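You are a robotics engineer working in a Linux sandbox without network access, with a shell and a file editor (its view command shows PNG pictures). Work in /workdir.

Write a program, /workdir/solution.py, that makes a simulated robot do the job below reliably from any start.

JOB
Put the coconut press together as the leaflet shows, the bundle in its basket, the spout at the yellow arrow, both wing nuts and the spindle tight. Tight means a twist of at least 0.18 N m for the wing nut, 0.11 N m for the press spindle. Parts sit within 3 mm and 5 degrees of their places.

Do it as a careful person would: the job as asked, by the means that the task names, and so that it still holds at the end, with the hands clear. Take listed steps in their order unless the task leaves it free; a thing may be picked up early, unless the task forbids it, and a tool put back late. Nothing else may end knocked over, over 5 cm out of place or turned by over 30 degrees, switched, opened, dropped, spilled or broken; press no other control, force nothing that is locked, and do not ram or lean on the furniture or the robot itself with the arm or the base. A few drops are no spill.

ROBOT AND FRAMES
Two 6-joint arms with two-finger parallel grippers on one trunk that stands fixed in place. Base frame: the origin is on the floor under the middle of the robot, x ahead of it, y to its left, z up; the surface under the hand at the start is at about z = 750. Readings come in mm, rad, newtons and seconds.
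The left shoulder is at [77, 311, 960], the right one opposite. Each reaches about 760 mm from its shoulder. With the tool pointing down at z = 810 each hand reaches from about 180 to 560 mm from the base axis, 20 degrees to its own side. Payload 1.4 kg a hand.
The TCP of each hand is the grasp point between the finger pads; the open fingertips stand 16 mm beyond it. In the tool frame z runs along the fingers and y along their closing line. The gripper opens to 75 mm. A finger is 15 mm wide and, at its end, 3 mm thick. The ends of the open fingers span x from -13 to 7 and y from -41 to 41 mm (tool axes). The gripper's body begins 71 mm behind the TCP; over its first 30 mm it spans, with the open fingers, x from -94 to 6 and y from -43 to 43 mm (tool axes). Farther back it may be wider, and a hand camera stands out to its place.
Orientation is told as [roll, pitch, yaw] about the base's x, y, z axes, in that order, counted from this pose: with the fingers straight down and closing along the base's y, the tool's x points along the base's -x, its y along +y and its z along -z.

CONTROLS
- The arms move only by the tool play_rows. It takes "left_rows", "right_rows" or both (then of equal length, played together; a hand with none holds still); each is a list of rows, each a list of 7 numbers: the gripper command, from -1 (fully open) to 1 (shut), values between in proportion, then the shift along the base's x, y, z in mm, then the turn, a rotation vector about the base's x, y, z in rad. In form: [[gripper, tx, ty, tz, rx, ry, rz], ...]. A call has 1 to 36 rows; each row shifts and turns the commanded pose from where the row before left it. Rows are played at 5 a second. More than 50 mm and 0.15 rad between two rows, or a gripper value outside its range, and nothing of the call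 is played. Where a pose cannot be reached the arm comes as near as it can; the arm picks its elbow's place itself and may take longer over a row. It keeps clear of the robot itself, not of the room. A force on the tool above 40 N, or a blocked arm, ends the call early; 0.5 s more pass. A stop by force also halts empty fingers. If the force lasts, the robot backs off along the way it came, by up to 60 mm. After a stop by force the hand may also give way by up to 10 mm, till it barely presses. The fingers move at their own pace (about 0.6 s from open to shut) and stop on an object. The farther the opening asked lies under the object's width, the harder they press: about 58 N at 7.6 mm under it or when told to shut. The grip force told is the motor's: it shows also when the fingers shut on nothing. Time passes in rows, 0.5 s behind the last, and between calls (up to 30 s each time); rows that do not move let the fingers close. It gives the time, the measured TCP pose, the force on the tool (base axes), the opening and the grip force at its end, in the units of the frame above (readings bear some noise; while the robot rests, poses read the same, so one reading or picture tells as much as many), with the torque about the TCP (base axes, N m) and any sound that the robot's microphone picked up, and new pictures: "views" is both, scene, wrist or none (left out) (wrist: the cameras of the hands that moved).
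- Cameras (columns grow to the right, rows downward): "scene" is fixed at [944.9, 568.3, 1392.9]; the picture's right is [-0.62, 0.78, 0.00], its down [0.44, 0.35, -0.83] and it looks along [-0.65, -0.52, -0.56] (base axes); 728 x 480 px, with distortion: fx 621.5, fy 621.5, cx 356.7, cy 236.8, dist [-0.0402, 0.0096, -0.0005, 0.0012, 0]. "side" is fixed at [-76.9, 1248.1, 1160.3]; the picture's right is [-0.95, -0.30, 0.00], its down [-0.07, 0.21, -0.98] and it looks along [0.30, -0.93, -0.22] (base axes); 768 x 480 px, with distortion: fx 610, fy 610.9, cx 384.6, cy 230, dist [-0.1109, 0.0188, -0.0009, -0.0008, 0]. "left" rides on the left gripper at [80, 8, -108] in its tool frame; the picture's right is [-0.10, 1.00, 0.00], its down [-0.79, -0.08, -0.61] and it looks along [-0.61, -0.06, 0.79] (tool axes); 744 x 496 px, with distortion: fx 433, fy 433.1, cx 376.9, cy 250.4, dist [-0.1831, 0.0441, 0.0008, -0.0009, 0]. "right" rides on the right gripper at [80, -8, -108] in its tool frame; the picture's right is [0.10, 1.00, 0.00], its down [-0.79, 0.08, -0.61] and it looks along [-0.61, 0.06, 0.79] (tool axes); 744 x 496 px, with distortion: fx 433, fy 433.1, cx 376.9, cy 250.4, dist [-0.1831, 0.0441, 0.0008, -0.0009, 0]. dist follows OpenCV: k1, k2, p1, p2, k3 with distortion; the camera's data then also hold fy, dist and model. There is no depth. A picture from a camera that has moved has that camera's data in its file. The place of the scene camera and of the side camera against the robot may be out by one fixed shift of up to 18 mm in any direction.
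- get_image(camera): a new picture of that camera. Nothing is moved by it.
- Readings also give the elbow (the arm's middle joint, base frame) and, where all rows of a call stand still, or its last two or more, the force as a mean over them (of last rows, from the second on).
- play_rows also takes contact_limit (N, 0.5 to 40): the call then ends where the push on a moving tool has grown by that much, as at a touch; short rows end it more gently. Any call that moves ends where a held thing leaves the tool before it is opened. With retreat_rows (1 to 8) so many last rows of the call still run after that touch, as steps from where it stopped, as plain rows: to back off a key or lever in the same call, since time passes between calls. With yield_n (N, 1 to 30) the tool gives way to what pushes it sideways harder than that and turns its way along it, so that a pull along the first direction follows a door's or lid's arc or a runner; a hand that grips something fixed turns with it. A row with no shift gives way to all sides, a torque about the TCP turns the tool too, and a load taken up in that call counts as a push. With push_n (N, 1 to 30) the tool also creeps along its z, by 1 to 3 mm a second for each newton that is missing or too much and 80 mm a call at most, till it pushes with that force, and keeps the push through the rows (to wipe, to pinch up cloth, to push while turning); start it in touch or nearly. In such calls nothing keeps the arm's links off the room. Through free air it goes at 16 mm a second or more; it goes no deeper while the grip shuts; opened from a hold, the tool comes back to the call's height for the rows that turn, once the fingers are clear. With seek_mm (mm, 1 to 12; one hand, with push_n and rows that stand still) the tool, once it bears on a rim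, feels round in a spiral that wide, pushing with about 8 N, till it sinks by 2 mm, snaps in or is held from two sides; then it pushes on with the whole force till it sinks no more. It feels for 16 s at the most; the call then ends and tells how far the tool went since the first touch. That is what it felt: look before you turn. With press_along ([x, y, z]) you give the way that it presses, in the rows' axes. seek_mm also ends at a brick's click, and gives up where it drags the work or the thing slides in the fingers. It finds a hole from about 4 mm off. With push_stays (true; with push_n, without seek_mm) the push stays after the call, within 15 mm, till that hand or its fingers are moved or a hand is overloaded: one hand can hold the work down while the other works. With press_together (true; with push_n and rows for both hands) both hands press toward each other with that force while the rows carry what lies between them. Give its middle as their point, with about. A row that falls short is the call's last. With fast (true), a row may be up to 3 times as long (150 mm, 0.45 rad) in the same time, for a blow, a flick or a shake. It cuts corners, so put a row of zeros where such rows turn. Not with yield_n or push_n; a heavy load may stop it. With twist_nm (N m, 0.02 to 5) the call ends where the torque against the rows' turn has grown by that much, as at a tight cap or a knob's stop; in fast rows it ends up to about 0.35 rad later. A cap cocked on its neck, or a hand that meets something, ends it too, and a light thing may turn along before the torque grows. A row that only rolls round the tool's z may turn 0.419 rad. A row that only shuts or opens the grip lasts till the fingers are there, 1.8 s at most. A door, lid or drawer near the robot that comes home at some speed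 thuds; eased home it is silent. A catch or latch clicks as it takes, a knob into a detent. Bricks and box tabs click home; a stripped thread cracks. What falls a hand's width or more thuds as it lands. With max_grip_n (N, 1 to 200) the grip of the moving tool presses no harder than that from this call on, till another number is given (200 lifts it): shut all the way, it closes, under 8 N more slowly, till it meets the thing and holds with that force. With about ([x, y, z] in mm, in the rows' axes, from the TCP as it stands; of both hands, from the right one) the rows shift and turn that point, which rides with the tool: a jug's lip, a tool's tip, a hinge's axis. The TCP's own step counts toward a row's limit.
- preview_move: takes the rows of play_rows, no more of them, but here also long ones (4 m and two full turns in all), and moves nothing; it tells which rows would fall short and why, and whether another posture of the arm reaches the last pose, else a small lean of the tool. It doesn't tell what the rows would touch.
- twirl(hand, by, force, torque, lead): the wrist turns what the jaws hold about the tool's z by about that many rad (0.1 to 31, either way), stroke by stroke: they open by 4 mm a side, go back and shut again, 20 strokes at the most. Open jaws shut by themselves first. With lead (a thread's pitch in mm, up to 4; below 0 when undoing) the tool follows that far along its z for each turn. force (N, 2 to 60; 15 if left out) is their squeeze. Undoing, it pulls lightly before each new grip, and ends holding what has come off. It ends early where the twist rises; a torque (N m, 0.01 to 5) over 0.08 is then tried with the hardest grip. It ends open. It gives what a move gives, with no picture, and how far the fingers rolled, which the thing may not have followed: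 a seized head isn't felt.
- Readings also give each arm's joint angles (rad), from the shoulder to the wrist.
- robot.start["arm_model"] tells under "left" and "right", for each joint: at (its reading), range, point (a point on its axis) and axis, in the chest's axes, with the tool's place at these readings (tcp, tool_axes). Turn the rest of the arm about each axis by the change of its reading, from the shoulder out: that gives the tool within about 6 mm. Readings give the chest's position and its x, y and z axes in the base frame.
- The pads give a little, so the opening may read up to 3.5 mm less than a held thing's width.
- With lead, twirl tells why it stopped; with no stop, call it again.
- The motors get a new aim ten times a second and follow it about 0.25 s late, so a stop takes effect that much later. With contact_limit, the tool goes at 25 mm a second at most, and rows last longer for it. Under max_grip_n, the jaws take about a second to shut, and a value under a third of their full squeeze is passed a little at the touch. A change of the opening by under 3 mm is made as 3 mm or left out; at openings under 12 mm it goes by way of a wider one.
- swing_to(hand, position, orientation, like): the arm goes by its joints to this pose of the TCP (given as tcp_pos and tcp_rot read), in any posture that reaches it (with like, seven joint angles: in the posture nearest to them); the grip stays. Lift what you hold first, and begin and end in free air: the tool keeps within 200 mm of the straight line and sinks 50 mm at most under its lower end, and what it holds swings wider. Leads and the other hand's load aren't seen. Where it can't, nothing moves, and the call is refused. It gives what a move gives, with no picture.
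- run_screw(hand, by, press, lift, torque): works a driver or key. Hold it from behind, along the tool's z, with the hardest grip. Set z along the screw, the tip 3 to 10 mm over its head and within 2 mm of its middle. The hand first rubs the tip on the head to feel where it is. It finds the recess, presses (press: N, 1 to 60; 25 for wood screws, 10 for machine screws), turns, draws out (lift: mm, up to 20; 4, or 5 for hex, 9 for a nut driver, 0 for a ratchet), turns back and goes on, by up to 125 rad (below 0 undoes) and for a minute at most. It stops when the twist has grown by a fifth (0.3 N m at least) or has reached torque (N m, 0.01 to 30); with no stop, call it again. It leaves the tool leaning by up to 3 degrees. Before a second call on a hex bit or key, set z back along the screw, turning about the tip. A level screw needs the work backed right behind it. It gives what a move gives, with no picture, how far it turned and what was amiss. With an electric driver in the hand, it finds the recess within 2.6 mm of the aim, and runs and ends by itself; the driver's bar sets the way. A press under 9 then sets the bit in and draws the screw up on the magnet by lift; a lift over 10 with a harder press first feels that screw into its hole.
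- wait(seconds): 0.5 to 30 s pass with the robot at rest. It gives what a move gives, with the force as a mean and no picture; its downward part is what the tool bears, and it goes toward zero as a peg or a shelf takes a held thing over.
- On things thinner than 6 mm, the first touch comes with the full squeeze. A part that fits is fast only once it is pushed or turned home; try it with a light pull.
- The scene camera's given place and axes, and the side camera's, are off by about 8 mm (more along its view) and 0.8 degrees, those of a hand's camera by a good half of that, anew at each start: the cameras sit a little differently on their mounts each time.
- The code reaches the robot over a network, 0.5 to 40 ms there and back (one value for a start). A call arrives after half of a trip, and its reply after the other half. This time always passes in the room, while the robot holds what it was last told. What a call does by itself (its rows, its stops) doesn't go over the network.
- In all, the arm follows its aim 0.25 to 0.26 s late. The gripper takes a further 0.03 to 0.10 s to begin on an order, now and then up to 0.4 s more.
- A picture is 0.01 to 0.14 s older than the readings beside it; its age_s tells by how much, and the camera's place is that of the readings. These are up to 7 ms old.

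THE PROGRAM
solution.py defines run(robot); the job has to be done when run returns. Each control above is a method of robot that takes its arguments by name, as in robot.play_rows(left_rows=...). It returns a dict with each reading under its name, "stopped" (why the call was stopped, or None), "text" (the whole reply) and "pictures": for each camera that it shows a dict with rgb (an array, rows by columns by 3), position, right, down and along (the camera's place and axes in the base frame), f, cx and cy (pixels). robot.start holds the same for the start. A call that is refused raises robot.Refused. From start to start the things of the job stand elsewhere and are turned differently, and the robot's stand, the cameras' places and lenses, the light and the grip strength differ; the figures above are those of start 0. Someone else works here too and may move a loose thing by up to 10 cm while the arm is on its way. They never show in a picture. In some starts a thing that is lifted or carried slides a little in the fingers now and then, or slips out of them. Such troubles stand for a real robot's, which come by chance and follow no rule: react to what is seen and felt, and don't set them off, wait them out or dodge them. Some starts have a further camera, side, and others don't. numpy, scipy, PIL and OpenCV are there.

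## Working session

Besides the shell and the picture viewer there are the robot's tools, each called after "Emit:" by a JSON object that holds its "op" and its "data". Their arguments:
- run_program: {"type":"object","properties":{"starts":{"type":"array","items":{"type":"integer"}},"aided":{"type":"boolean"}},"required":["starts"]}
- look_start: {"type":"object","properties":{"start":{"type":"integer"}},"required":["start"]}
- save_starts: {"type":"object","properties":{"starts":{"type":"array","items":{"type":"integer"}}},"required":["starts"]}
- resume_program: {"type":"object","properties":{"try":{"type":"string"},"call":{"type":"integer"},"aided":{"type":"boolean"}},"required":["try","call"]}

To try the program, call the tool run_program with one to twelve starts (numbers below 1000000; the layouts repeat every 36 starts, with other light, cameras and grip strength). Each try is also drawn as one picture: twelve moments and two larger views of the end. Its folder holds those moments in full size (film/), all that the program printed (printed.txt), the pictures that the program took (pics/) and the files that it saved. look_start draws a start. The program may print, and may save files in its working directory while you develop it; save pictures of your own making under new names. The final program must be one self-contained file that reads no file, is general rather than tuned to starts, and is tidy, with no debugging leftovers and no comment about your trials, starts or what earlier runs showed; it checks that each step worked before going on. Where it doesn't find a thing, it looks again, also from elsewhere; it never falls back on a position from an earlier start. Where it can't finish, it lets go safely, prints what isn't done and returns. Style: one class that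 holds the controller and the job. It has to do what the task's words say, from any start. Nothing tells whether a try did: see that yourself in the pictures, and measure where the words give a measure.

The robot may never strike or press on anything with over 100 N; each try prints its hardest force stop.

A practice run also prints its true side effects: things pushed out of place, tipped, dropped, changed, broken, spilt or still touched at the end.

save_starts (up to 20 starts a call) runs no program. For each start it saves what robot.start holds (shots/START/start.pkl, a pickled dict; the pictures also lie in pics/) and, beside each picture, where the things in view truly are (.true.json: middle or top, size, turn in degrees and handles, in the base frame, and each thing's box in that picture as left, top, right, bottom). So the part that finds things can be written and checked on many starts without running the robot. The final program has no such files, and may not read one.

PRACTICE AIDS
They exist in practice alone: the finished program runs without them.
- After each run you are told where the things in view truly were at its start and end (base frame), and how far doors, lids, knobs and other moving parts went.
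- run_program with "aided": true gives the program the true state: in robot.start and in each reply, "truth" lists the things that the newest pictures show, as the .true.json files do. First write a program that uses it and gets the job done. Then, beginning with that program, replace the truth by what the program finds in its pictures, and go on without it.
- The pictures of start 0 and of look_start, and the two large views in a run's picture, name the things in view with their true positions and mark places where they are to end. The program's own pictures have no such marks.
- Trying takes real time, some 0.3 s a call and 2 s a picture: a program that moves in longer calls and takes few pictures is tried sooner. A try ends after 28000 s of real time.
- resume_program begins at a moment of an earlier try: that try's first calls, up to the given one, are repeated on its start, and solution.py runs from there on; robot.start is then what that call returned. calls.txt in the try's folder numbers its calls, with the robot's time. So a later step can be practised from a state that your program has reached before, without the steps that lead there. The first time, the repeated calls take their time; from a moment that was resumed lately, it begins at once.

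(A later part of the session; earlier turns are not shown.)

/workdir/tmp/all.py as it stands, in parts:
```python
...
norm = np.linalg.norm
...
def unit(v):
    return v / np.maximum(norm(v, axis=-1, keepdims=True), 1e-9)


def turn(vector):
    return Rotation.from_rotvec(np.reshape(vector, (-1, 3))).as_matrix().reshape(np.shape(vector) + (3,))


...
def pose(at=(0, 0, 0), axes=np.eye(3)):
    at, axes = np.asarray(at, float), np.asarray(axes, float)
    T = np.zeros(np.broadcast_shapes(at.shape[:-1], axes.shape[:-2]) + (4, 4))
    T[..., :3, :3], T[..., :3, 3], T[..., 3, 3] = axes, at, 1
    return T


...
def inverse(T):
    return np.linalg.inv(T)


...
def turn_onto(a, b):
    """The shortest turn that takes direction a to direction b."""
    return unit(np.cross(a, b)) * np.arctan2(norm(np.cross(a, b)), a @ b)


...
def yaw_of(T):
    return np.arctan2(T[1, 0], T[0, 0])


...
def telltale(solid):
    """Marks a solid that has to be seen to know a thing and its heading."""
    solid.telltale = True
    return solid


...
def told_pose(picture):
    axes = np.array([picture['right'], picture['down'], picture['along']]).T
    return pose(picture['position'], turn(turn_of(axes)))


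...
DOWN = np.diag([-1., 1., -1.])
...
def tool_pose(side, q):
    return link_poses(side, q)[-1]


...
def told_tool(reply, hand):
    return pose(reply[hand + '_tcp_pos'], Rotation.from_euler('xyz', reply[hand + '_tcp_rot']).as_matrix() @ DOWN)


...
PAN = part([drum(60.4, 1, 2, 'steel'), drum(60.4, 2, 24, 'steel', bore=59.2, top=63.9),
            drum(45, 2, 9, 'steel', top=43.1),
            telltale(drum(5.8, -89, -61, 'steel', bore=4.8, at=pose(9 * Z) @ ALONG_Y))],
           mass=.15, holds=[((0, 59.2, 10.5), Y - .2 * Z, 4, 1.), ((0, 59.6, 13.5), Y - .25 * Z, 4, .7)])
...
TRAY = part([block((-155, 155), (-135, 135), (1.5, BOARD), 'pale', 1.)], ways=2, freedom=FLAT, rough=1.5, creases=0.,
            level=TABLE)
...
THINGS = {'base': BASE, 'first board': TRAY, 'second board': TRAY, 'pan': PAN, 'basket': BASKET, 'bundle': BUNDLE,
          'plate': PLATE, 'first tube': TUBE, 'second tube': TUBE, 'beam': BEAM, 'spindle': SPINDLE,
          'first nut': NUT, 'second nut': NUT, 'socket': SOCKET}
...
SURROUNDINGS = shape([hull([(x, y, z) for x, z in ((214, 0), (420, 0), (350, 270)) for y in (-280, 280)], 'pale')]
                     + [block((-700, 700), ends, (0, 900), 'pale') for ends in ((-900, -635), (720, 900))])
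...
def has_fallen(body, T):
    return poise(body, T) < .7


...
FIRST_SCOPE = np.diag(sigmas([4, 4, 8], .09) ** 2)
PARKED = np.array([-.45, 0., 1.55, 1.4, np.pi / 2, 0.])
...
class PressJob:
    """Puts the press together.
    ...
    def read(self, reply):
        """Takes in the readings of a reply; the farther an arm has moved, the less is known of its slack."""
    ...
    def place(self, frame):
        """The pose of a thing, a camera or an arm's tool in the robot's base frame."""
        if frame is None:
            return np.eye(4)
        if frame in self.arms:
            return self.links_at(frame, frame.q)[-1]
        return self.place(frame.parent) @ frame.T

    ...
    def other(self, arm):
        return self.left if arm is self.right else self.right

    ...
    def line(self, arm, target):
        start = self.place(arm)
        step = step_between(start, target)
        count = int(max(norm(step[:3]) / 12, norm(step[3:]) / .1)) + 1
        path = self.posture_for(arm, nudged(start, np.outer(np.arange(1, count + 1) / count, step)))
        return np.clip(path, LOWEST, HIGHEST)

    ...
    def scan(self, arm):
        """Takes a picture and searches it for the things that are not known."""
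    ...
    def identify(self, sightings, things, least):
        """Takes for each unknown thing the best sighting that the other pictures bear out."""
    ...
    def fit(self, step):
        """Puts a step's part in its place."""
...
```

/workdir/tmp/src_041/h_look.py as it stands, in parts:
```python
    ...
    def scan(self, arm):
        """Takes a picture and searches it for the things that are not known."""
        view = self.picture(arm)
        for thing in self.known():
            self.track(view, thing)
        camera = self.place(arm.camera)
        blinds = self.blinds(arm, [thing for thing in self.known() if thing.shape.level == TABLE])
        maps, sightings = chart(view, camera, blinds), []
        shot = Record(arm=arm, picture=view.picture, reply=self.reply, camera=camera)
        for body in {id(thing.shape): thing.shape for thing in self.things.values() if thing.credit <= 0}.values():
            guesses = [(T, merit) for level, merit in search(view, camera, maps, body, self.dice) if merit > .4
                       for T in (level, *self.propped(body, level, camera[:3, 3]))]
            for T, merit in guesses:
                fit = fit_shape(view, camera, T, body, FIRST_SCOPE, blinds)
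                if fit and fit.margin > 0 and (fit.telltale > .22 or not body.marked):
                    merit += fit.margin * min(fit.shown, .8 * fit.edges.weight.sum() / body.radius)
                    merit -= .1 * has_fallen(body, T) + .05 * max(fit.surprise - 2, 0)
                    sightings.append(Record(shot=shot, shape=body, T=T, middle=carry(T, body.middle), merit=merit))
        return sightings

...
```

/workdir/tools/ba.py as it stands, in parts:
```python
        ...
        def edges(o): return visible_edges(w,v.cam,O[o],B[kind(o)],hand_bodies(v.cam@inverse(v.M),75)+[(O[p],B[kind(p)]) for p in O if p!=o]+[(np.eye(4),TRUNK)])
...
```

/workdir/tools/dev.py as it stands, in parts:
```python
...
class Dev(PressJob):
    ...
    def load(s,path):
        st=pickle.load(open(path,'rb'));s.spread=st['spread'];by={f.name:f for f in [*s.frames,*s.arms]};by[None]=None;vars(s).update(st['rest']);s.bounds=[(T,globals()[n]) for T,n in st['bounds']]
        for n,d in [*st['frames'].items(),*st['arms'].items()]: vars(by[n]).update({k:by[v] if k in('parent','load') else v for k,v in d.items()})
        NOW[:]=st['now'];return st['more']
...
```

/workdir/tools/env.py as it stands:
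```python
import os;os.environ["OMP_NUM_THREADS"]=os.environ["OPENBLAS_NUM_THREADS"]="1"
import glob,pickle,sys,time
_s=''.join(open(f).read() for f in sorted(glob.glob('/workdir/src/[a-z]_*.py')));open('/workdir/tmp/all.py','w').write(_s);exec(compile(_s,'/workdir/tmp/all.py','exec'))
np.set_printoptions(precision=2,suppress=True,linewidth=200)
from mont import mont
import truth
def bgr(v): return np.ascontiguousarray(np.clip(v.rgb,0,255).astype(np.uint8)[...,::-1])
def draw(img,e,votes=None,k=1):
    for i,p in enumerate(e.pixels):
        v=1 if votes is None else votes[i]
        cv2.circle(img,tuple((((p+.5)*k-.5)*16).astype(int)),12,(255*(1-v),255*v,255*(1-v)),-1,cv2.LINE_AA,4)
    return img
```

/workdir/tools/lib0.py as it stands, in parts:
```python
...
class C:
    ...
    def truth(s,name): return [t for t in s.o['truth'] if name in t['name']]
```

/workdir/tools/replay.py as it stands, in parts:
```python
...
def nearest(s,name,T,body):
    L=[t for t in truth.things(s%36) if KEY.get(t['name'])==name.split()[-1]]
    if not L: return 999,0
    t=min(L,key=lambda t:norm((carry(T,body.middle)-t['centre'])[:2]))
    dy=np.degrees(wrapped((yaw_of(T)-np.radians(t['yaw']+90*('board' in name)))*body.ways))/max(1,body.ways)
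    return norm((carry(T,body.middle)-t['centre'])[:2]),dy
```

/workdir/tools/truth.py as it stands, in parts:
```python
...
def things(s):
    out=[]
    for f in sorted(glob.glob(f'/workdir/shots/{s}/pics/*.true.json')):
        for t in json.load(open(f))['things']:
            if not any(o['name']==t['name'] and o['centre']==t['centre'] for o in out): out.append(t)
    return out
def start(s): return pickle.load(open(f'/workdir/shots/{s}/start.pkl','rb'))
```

```bash
cd /workdir/tools; cat > rp.py <<'E'
# replay a plain run's pictures (no logs): survey, then the further pictures as scans
from replay import *
import json,env
from multiprocessing import Pool
def one(a):
    d,seed,most=a;s=int(d.split('start')[-1])
    st=truth.start(s if os.path.exists(f'/workdir/shots/{s}') else s%36)
    class R(Fake):
        def __init__(x): x.start=st
    r=R();j=PressJob(r);j.dice=np.random.default_rng(seed)
    mount={h:inverse(told_tool(st,h))@told_pose(st['pictures'][h]) for h in('left','right')}
    rep={k:v for k,v in st.items() if k!='pictures'}
    def setp(h,T): rep[h+'_tcp_pos']=T[:3,3];rep[h+'_tcp_rot']=Rotation.from_matrix(T[:3,:3]@DOWN).as_euler('xyz')
    def state():
        o=[]
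        for t in j.things.values():
            if t.name=='socket':
                if t.credit>0: o.append('socket%s'%j.place(t)[:2,3].round())
                continue
            if t.credit<=0: o.append('NO '+t.name);continue
            e,dy=nearest(s,t.name,j.place(t),t.shape)
            if e>25 or (t.name=='pan' and abs(dy)>15): o.append('WRONG %s %s dy%.0f c%.2f'%(t.name,j.place(t)[:2,3].round(),dy,t.credit))
        return ', '.join(o)
    S=[];out=''
    for n,f in enumerate([f for f in sorted(glob.glob(d+'/pics/*.png'),key=lambda f:int(f.split('/')[-1].split('_')[0])) if '/000_' not in f][:most]):
        h=f.split('_')[-1][:-4];pic=json.load(open(f[:-3]+'json'));pic['rgb']=cv2.imread(f)[...,::-1]
        arm=getattr(j,h);o=j.other(arm);setp(o.name,tool_pose(o.side,PARKED));setp(h,told_pose(pic)@inverse(mount[h]));j.read(dict(rep));r.pic=pic
        new=j.scan(arm)
        if n<12 and os.environ.get('BLIND'): new=[x for x in new if x.shape is not THINGS[os.environ['BLIND']]]
        S+=new
        if n==11:
            boards=[t for t in j.things.values() if t.shape is TRAY];j.identify(S,[j.base]+boards,.6)
            right,left=sorted((j.place(b)[:3,3] for b in boards),key=lambda p:p[1])
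            j.bench=pose((left+right)/2,turn(turn_onto(Y,unit(left-right))*Z));j.bounds=[(j.bench,SURROUNDINGS)]
            j.identify(S,j.things.values(),.58);S=[];out='survey: '+state()
        if n>11: j.identify(S,j.things.values(),max(.5,.8-.05*(n-12)))
        if n>=11 and j.things['pan'].credit>0: break
    return '%d seed %d %s'%(s,seed,out)+(' || after %d: %s'%(n,state()))*(n>11)
if __name__=='__main__':
    if sys.argv[1]=='all': jobs=[(d,1,12) for d in sorted(glob.glob('/workdir/runs/04[12]_start*'))+sorted(glob.glob('/workdir/runs/03[47]_start*'))]
    else: jobs=[(f'/workdir/runs/{sys.argv[1]}_start{sys.argv[2]}',k,36) for k in range(int(sys.argv[3]))]
    for o in Pool(2).imap(one,jobs): print(o,flush=True)
E
time timeout 570 python3 rp.py 042 152 12
```

```text
152 seed 0 survey: NO bundle
152 seed 1 survey: NO bundle
152 seed 2 survey: NO bundle
152 seed 3 survey: NO bundle
152 seed 4 survey: NO pan, NO bundle || after 35: NO pan, socket[ 636. -281.]
152 seed 5 survey: NO bundle
152 seed 6 survey: NO bundle
152 seed 7 survey: NO bundle
152 seed 8 survey: NO bundle
152 seed 9 survey: NO bundle
152 seed 10 survey: NO pan, NO bundle || after 25: socket[ 636. -281.]
152 seed 11 survey: NO bundle
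real	5m31.944s
user	10m34.445s
sys	0m3.770s
```

```bash
cd /workdir/tools; cat > rp3.py <<'E'
from rp import *
_f=env.fit_shape
def fs(view,camera,T,body,spread,others=()):
    f=_f(view,camera,T,body,spread,others)
    if body is PAN and spread is FIRST_SCOPE and f and norm(T[:2,3]-[611,348])<50: print('     pan guess',T[:3,3].round(),'yaw %.0f'%np.degrees(yaw_of(T)),'match %.2f margin %.2f tell %.2f n %d'%(f.match,f.margin,f.telltale,f.edges.telltale.sum()))
    return f
env.fit_shape=fs
_v=PressJob.is_vacant
def v(s,t,T):
    r=_v(s,t,T)
    if t.name=='pan': print('   vacant?',T[:3,3].round(),r)
    return r
PressJob.is_vacant=v
_s=PressJob.scan;N=[0]
def sc(s,a): print('pic',N[0],a.name);N[0]+=1;return _s(s,a)
PressJob.scan=sc
print(one(('/workdir/runs/042_start152',4,36)))
E
timeout 500 python3 rp3.py | grep -B1 -v "^pic" | grep -v "^--"
```

```text
pic 0 left
     pan guess [597. 342. 756.] yaw 112 match 0.61 margin 0.25 tell 0.00 n 0
     pan guess [597. 342. 756.] yaw -2 match 0.58 margin 0.22 tell 0.12 n 17
pic 1 left
     pan guess [607. 338. 756.] yaw 107 match 0.61 margin 0.25 tell 0.16 n 11
     pan guess [606. 338. 756.] yaw -44 match 0.62 margin 0.26 tell 0.00 n 2
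pic 2 left
     pan guess [623. 342. 756.] yaw -128 match 0.62 margin 0.26 tell 0.04 n 3
     pan guess [621. 342. 756.] yaw 108 match 0.60 margin 0.24 tell 0.13 n 11
     pan guess [622. 342. 756.] yaw -171 match 0.60 margin 0.24 tell 0.00 n 10
     pan guess [623. 328. 756.] yaw 62 match 0.60 margin 0.24 tell 0.02 n 13
pic 11 right
   vacant? [387. 348. 756.] False
pic 12 left
     pan guess [611. 348. 756.] yaw 133 match 0.51 margin 0.15 tell 0.04 n 13
     pan guess [612. 348. 756.] yaw 94 match 0.52 margin 0.16 tell 0.00 n 5
pic 13 right
     pan guess [612. 351. 756.] yaw 101 match 0.60 margin 0.24 tell 0.18 n 13
pic 17 right
   vacant? [ 965. -130.  756.] False
pic 20 left
     pan guess [613. 348. 756.] yaw 124 match 0.53 margin 0.17 tell 0.05 n 8
     pan guess [613. 347. 756.] yaw -122 match 0.54 margin 0.18 tell 0.00 n 0
pic 21 left
     pan guess [609. 351. 756.] yaw 78 match 0.53 margin 0.17 tell 0.00 n 0
     pan guess [609. 350. 756.] yaw 112 match 0.53 margin 0.17 tell 0.08 n 4
     pan guess [610. 350. 756.] yaw -175 match 0.50 margin 0.14 tell 0.00 n 17
pic 25 left
     pan guess [610. 348. 756.] yaw 113 match 0.57 margin 0.21 tell 0.08 n 9
     pan guess [610. 347. 756.] yaw 71 match 0.57 margin 0.21 tell 0.00 n 10
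pic 28 left
     pan guess [611. 348. 756.] yaw -13 match 0.55 margin 0.19 tell 0.07 n 14
     pan guess [614. 348. 756.] yaw 116 match 0.56 margin 0.20 tell 0.18 n 13
     pan guess [612. 348. 756.] yaw 6 match 0.54 margin 0.18 tell 0.09 n 16
pic 29 left
     pan guess [610. 348. 756.] yaw 114 match 0.52 margin 0.16 tell 0.08 n 6
     pan guess [609. 348. 756.] yaw -56 match 0.53 margin 0.17 tell 0.00 n 0
     pan guess [609. 348. 756.] yaw 76 match 0.53 margin 0.17 tell 0.00 n 0
pic 32 left
     pan guess [609. 348. 756.] yaw 149 match 0.57 margin 0.21 tell 0.00 n 0
     pan guess [609. 347. 756.] yaw -178 match 0.54 margin 0.18 tell 0.00 n 0
pic 33 left
     pan guess [610. 347. 756.] yaw 129 match 0.58 margin 0.22 tell 0.01 n 8
     pan guess [609. 347. 756.] yaw 71 match 0.61 margin 0.25 tell 0.00 n 0
     pan guess [626. 346. 756.] yaw 93 match 0.61 margin 0.25 tell 0.00 n 0
pic 35 left
152 seed 4 survey: NO pan, NO bundle || after 35: NO pan, socket[ 636. -281.]
```

```bash
cd /workdir/tools; cat > rp4.py <<'E'
from replay import *
res=pickle.load(open('/workdir/tmp/pan_sightings.pkl','rb'))
def what(s,p):
    L=[t for t in truth.things(s%36) if 'centre' in t and 'board' not in t['name']];t=min(L,key=lambda t:norm(p-t['centre'][:2]))
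    return t['name'].split()[-1] if norm(p-t['centre'][:2])<70 else '?'
for s,seed,o in res:
    f=o[(o[:,1]>40)&(o[:,3]>.78)]
    if len(f) and (s!=152 or seed==4): print(s,seed,' '.join('[pic%d %s (%.0f,%.0f) m%.2f t%.2f]'%(x[0],what(s,x[5:7]),x[5],x[6],x[3],x[4]) for x in f[np.argsort(-f[:,3])][:2]))
print()
for s,seed,o in res:
    o=o[o[:,0]<12];m=o[:,3]-np.where(o[:,4]>.22,0,.45-o[:,4]);k=m.argmax();t=o[:,1]<40
    if not t[k] or abs(o[k,2])>15 or m[t].max()-m[~t].max(initial=0)<.3 or s==152: print(s,seed,'best true' if t[k] else 'best FALSE','m%.2f dy%.0f t%.2f'%(m[k],o[k,2],o[k,4]),'best false %.2f'%m[~t].max(initial=0))
E
python3 rp4.py
```

```text
152 4 [pic22 ? (343,254) m0.79 t0.00]
135 1 [pic11 pan (467,220) m0.80 t0.16]
138 1 [pic5 pan (459,163) m1.10 t0.00] [pic0 pan (393,172) m0.81 t0.55]
139 1 [pic11 pan (509,146) m0.79 t0.08]
144 1 [pic11 pan (482,272) m0.89 t0.00] [pic11 pan (483,266) m0.89 t0.00]
147 1 [pic0 pan (543,110) m0.80 t0.17]
148 1 [pic11 pan (462,226) m0.83 t0.58]
149 1 [pic2 pan (545,318) m1.03 t0.00] [pic2 pan (546,318) m1.00 t0.11]
150 1 [pic3 pan (498,112) m1.00 t0.01]
151 1 [pic0 pan (541,258) m0.93 t0.10] [pic0 pan (542,256) m0.87 t0.01]
155 1 [pic0 pan (425,271) m0.86 t0.06]
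111 1 [pic0 pan (543,108) m0.79 t0.19]
113 1 [pic1 pan (539,318) m0.97 t0.00]
115 1 [pic0 pan (545,253) m0.79 t0.10] [pic0 pan (544,252) m0.79 t0.13]
121 1 [pic3 pan (467,314) m1.25 t0.00] [pic3 pan (469,313) m1.20 t0.09]
123 1 [pic1 pan (615,333) m0.99 t0.49]
124 1 [pic8 pan (666,-156) m0.90 t0.00] [pic8 pan (666,-156) m0.88 t0.00]
125 1 [pic0 pan (552,298) m1.00 t0.14] [pic0 pan (552,296) m0.99 t0.09]
130 1 [pic11 pan (615,78) m0.90 t0.02] [pic11 pan (615,79) m0.90 t0.00]

152 0 best true m0.94 dy-10 t0.29 best false 0.49
152 1 best true m0.96 dy-9 t0.25 best false 0.21
152 2 best true m0.96 dy-9 t0.30 best false 0.51
152 3 best true m0.75 dy1 t0.22 best false 0.51
152 4 best true m0.69 dy-9 t0.16 best false 0.49
152 5 best true m0.72 dy-9 t0.21 best false 0.47
152 1 best true m0.96 dy-9 t0.25 best false 0.21
123 1 best true m1.06 dy160 t0.34 best false 0.99
125 1 best true m1.21 dy7 t0.46 best false 0.97
```

```bash
cd /workdir/tools; cat ed.py; python3 - <<'E'
p='/workdir/src/h_look.py';s=open(p).read()
old="""                if fit and fit.margin > 0 and (fit.telltale > .22 or not body.marked):
                    merit += fit.margin * min(fit.shown, .8 * fit.edges.weight.sum() / body.radius)
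                    merit -= .1 * has_fallen(body, T) + .05 * max(fit.surprise - 2, 0)
"""
new="""                unsure = fit and body.marked and fit.telltale <= .22
                if fit and fit.margin > 0 and (body is PAN or not unsure):  # the pan's rim may hide its spout
                    merit += fit.margin * min(fit.shown, .8 * fit.edges.weight.sum() / body.radius)
                    merit -= .1 * has_fallen(body, T) + .05 * max(fit.surprise - 2, 0) + unsure * (.45 - fit.telltale)
"""
assert s.count(old)==1;open(p,'w').write(s.replace(old,new))
E
cat > rp5.py <<'E'
from rp import *
for o in Pool(2).imap(one,[('/workdir/runs/042_start152',k,36) for k in (4,10,5,3)]): print(o)
E
timeout 500 python3 rp5.py; ls /workdir/runs/042_start153/pics | grep -c png; ls /workdir/runs/042_start153/film
```

```text
def ed(f,*pairs):
    p='/workdir/'+(f if '/' in f else 'src/'+f+'.py');s=open(p).read()
    for a,b in zip(pairs[::2],pairs[1::2]):
        assert s.count(a)==1,(f,s.count(a),a[:80])
        s=s.replace(a,b)
    open(p,'w').write(s)
152 seed 4 survey: NO bundle
152 seed 10 survey: NO bundle
152 seed 5 survey: NO bundle
152 seed 3 survey: NO bundle
232
00_0s.png
01_47s.png
02_101s.png
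03_150s.png
04_220s.png
05_349s.png
06_487s.png
07_751s.png
08_880s.png
09_1027s.png
10_1266s.png
11_1458s.png
```

View /workdir/runs/042_start153/film.png

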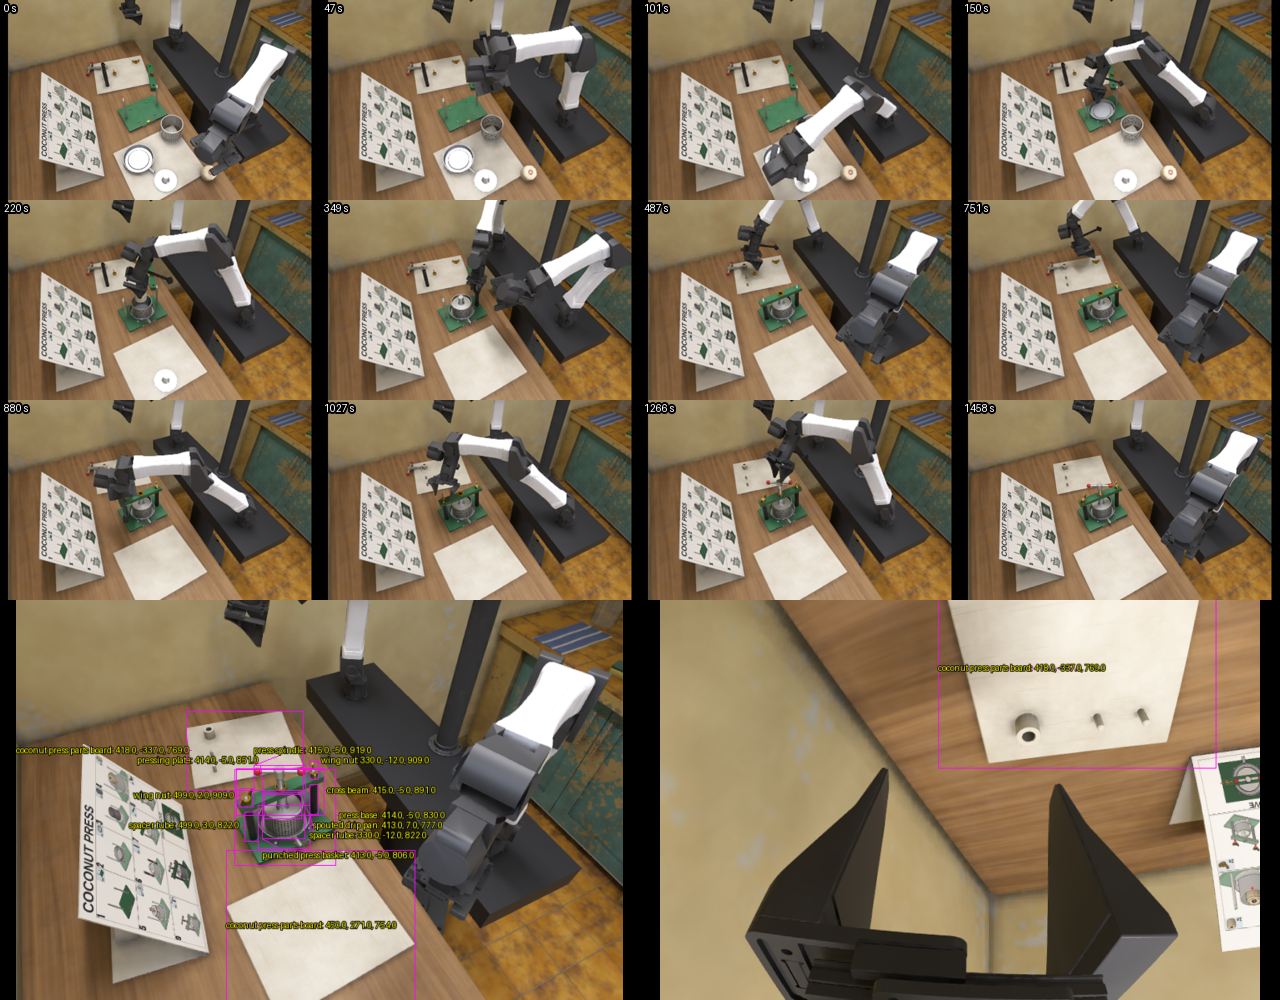

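```bash
cd /workdir; cat > solution.py <<'E'
def run(robot):
    print([line for line in robot.start['text'].split('\n') if 'stop' in line or line.startswith('t:')])
E
```

```text
(no output)
```

Emit:
{"op": "resume_program", "data": {"try": "042_start153", "call": 846}}

```text
start 153: the program ran to its end; ended at 1458 s after 0 calls; force stops 1, the hardest at 40 N; side effects: none; picture: runs/045_start153/film.png
truly, at the start (base frame, mm): press base middle [414.0, -5.0, 830.0], turned -175.0 degrees; spouted drip pan middle [519.0, 238.0, 770.0], turned -155.0 degrees; punched press basket middle [335.0, 163.0, 795.0], turned -122.0 degrees; grated coconut bundle middle [295.0, 406.0, 782.0], turned 146.0 degrees; pressing plate middle [459.0, 354.0, 783.0], turned -85.0 degrees; spacer tube middle [520.0, -266.0, 815.0], turned -98.0 degrees; spacer tube middle [511.0, -325.0, 815.0], turned -98.0 degrees; cross beam middle [267.0, -225.0, 768.0], turned -107.0 degrees; wing nut middle [455.0, -340.0, 770.0], turned 87.0 degrees; wing nut middle [302.0, -388.0, 770.0], turned -15.0 degrees; press spindle middle [552.0, -437.0, 767.0], turned 63.0 degrees; coconut press parts board middle [450.0, 271.0, 754.0], turned -85.0 degrees; coconut press parts board middle [418.0, -337.0, 769.0], turned -98.0 degrees
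truly, at the end (base frame, mm): press base middle [414.0, -5.0, 830.0], turned -175.0 degrees; spouted drip pan middle [413.0, 7.0, 777.0], turned -174.0 degrees; punched press basket middle [413.0, -5.0, 806.0], turned -95.0 degrees; grated coconut bundle middle [414.0, -3.0, 800.0], turned 35.0 degrees; pressing plate middle [414.0, -5.0, 851.0], turned -176.0 degrees; spacer tube middle [499.0, 3.0, 822.0], turned -138.0 degrees; spacer tube middle [330.0, -12.0, 822.0], turned -115.0 degrees; cross beam middle [415.0, -5.0, 891.0], turned -175.0 degrees; wing nut middle [330.0, -12.0, 909.0], turned 74.0 degrees; wing nut middle [499.0, 2.0, 909.0], turned -140.0 degrees; press spindle middle [415.0, -5.0, 919.0], turned 155.0 degrees; coconut press parts board middle [418.0, -337.0, 769.0], turned -98.0 degrees; coconut press parts board middle [450.0, 271.0, 754.0], turned -85.0 degrees
['t: 1458.0', 'stops so far: 1, the hardest at 40 N']
```

```bash
cd /workdir/tools; python3 build.py; cat ../src/k_screw.py
```

```text
1926 lines

    # ------------------------------------------------------------ screwing

    def upright(self, thing):
        T = self.place(thing)
        return pose(T[:3, 3]) @ about_z(yaw_of(T))

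    def plan_stroke(self, arm, thing, T, loose=True):
        """The grip from which the arm can turn a part at this pose farthest, and how far.

        Unless the part is sure to be loose, a grip's play counts for little, and the tips of the wings are shunned."""
        grips, angles = thing.shape.twists, np.arange(30) * .13
        grips = subset(grips, np.abs(grips.tool[:, 2, 1]) < (.1 if loose else 1))
        merit = self.merits(arm, thing, T @ about_z(-angles), grips, STROKE_LIFT, back=0, grace=3.3)
        merit = np.minimum.accumulate(merit * (merit > .27)) ** .2 * grips.worth
        if not loose:
            merit *= np.where(angles[:, None] > grips.play, 1, .15) * np.where(grips.width < 30, 1, .25)
        best = merit.sum(0).argmax()
        return Record(grip=subset(grips, best), angle=max(angles * (merit[:, best] > 0)), merit=merit[:, best].sum())

    def arc(self, arm, thing, tool, start, end):
        """The postures in which the tool goes round the part's axis, from one angle to another."""
        axis = self.upright(thing)
        angles = np.linspace(start, end, int(abs(end - start) / .06) + 2)
        q = self.posture_for(arm, axis @ about_z(angles) @ inverse(axis) @ tool)
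        return np.clip(q[leeway(q) >= min(.02, leeway(q).max())], LOWEST, HIGHEST)

    def turned_since(self, arm, T):
        """The angle by which the tool has gone clockwise since it had this pose."""
        return 2 - wrapped(yaw_of(self.place(arm) @ inverse(T)) + 2)

    def regrip(self, arm, thing, grip):
        """Takes the open hand back round the part and shuts it there; tells whether it has the part as planned."""
        now, planned = self.place(arm), self.upright(thing)
        above, arm.grip = raised(planned @ grip.tool, STROKE_LIFT), grip.opening
        if norm((now - above)[:3, 3]) > 40:
            if self.travel(arm, self.posture_for(arm, above)):
                return False
        else:
            back = self.arc(arm, thing, above, -self.turned_since(arm, above), 0)
            self.drive(arm, np.vstack([self.line(arm, raised(now, above[2, 3] - now[2, 3])), back]), .16, spin=2.5)
        self.doubt(thing, [.1, .1, .4], [.005, .005, .1])
        self.doubt(self.base, .3, .003)
        seen = self.look(arm, [self.base, self.things['beam'], thing], thing)[-1]
        thing.credit -= 0 if seen else .3
        if min(thing.credit, self.base.credit) <= 0:
            raise InterruptedError
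        if not seen or abs(yaw_of(inverse(planned) @ self.upright(thing))) > .2:
            return False
        self.glide(arm, self.upright(thing) @ grip.tool, .3, spin=1)
        self.set_grip(arm, 0, max_grip_n=200)
        return -4 < arm.opening - grip.width < 3

    def torque_on(self, arm, thing):
        """The twist (N m) with which the part resists the hand."""
        force, torque = (np.array(self.reply[arm.name + name]) for name in ('_ft_force', '_wrist_torque'))
        return torque[2] + np.cross((self.place(arm) - self.place(thing))[:3, 3], force)[2] / 1000

    def tighten(self, arm, thing, angle, torque):
        """Turns on in small steps, by this angle at most; tells whether the part came to resist with this torque."""
        felt, tight = [0.], False
        for q in self.arc(arm, thing, self.place(arm), 0, -angle)[1:]:
            if tight or (len(felt) > 5 and max(felt) < .12) or self.play(arm, np.tile(q, (2, 1))):
                break
            felt.append(self.torque_on(arm, thing))
            tight = max(np.mean(felt[-2:]), .75 * felt[-1]) > torque
        self.play(arm, np.linspace(arm.aim, arm.q, 3)[1:])
        return tight

    def stroke(self, arm, thing, angle, loose, torque):
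        """Turns the part in the fingers clockwise, slowly when it is nearly down; tells whether it got tight."""
        start = self.place(arm)
        cut = self.drive(arm, self.arc(arm, thing, raised(start, -1.5), 0, -angle), spin=2.2 if loose else .9,
                         twist_nm=.25 if loose else .14)
        tight = ('torque' in str(cut) or self.torque_on(arm, thing) > .22) and self.tighten(
            arm, thing, np.clip(angle - self.turned_since(arm, start) + .1, .2, 1.), torque)
        turned = self.turned_since(arm, start)
        thing.T = raised(thing.T, -turned / (2 * np.pi) * thing.shape.pitch) @ about_z(-turned)
        return tight

    def screw(self, step):
        """Runs a part down its thread stroke by stroke; tells whether it got tight where it should."""
        thing, loose = self.things[step.name], True
        arm = max(self.arms, key=lambda arm: sum(self.plan_stroke(arm, thing, T).angle
                                                 for T in self.upright(thing) @ about_z(circle(8)[:4])))
        for _ in range(70):
            loose = loose and thing.T[2, 3] > step.tight + 1.2 + .6 * thing.shape.pitch
            plan = self.plan_stroke(arm, thing, self.upright(thing), loose)
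            if plan.merit < 1.3:
                spare = self.plan_stroke(self.other(arm), thing, self.upright(thing), loose)
                if spare.merit > 1.5 * plan.merit:
                    self.draw_back(arm, plan.grip.opening)
                    arm, plan = self.other(arm), spare
            if plan.angle == 0:
                return False
            self.park(self.other(arm))
            tight = self.regrip(arm, thing, plan.grip) and self.stroke(arm, thing, plan.angle, loose, step.torque)
            self.set_grip(arm, plan.grip.opening)
            if tight and thing.T[2, 3] < step.tight + 2 * thing.shape.pitch:
                self.draw_back(arm, plan.grip.opening)
                return True
        return False
```

```bash
cd /workdir; md5sum solution.py; diff solution.py tmp/solution_041.py; awk 'length>120' solution.py | wc -l; cp solution.py tmp/solution_046.py; rm -rf tmp/src_046; cp -r src tmp/src_046; df -h /workdir | tail -1
```

```text
68977eebf07742cd6def2499b9b530c7  solution.py
1331,1332c1331
<                 unsure = fit and body.marked and fit.telltale <= .22
<                 if fit and fit.margin > 0 and (body is PAN or not unsure):  # the pan's rim may hide its spout
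---
>                 if fit and fit.margin > 0 and (fit.telltale > .22 or not body.marked):
1334c1333
<                     merit -= .1 * has_fallen(body, T) + .05 * max(fit.surprise - 2, 0) + unsure * (.45 - fit.telltale)
---
>                     merit -= .1 * has_fallen(body, T) + .05 * max(fit.surprise - 2, 0)
0
/dev/vda        252G   21G   61G  26% /
```

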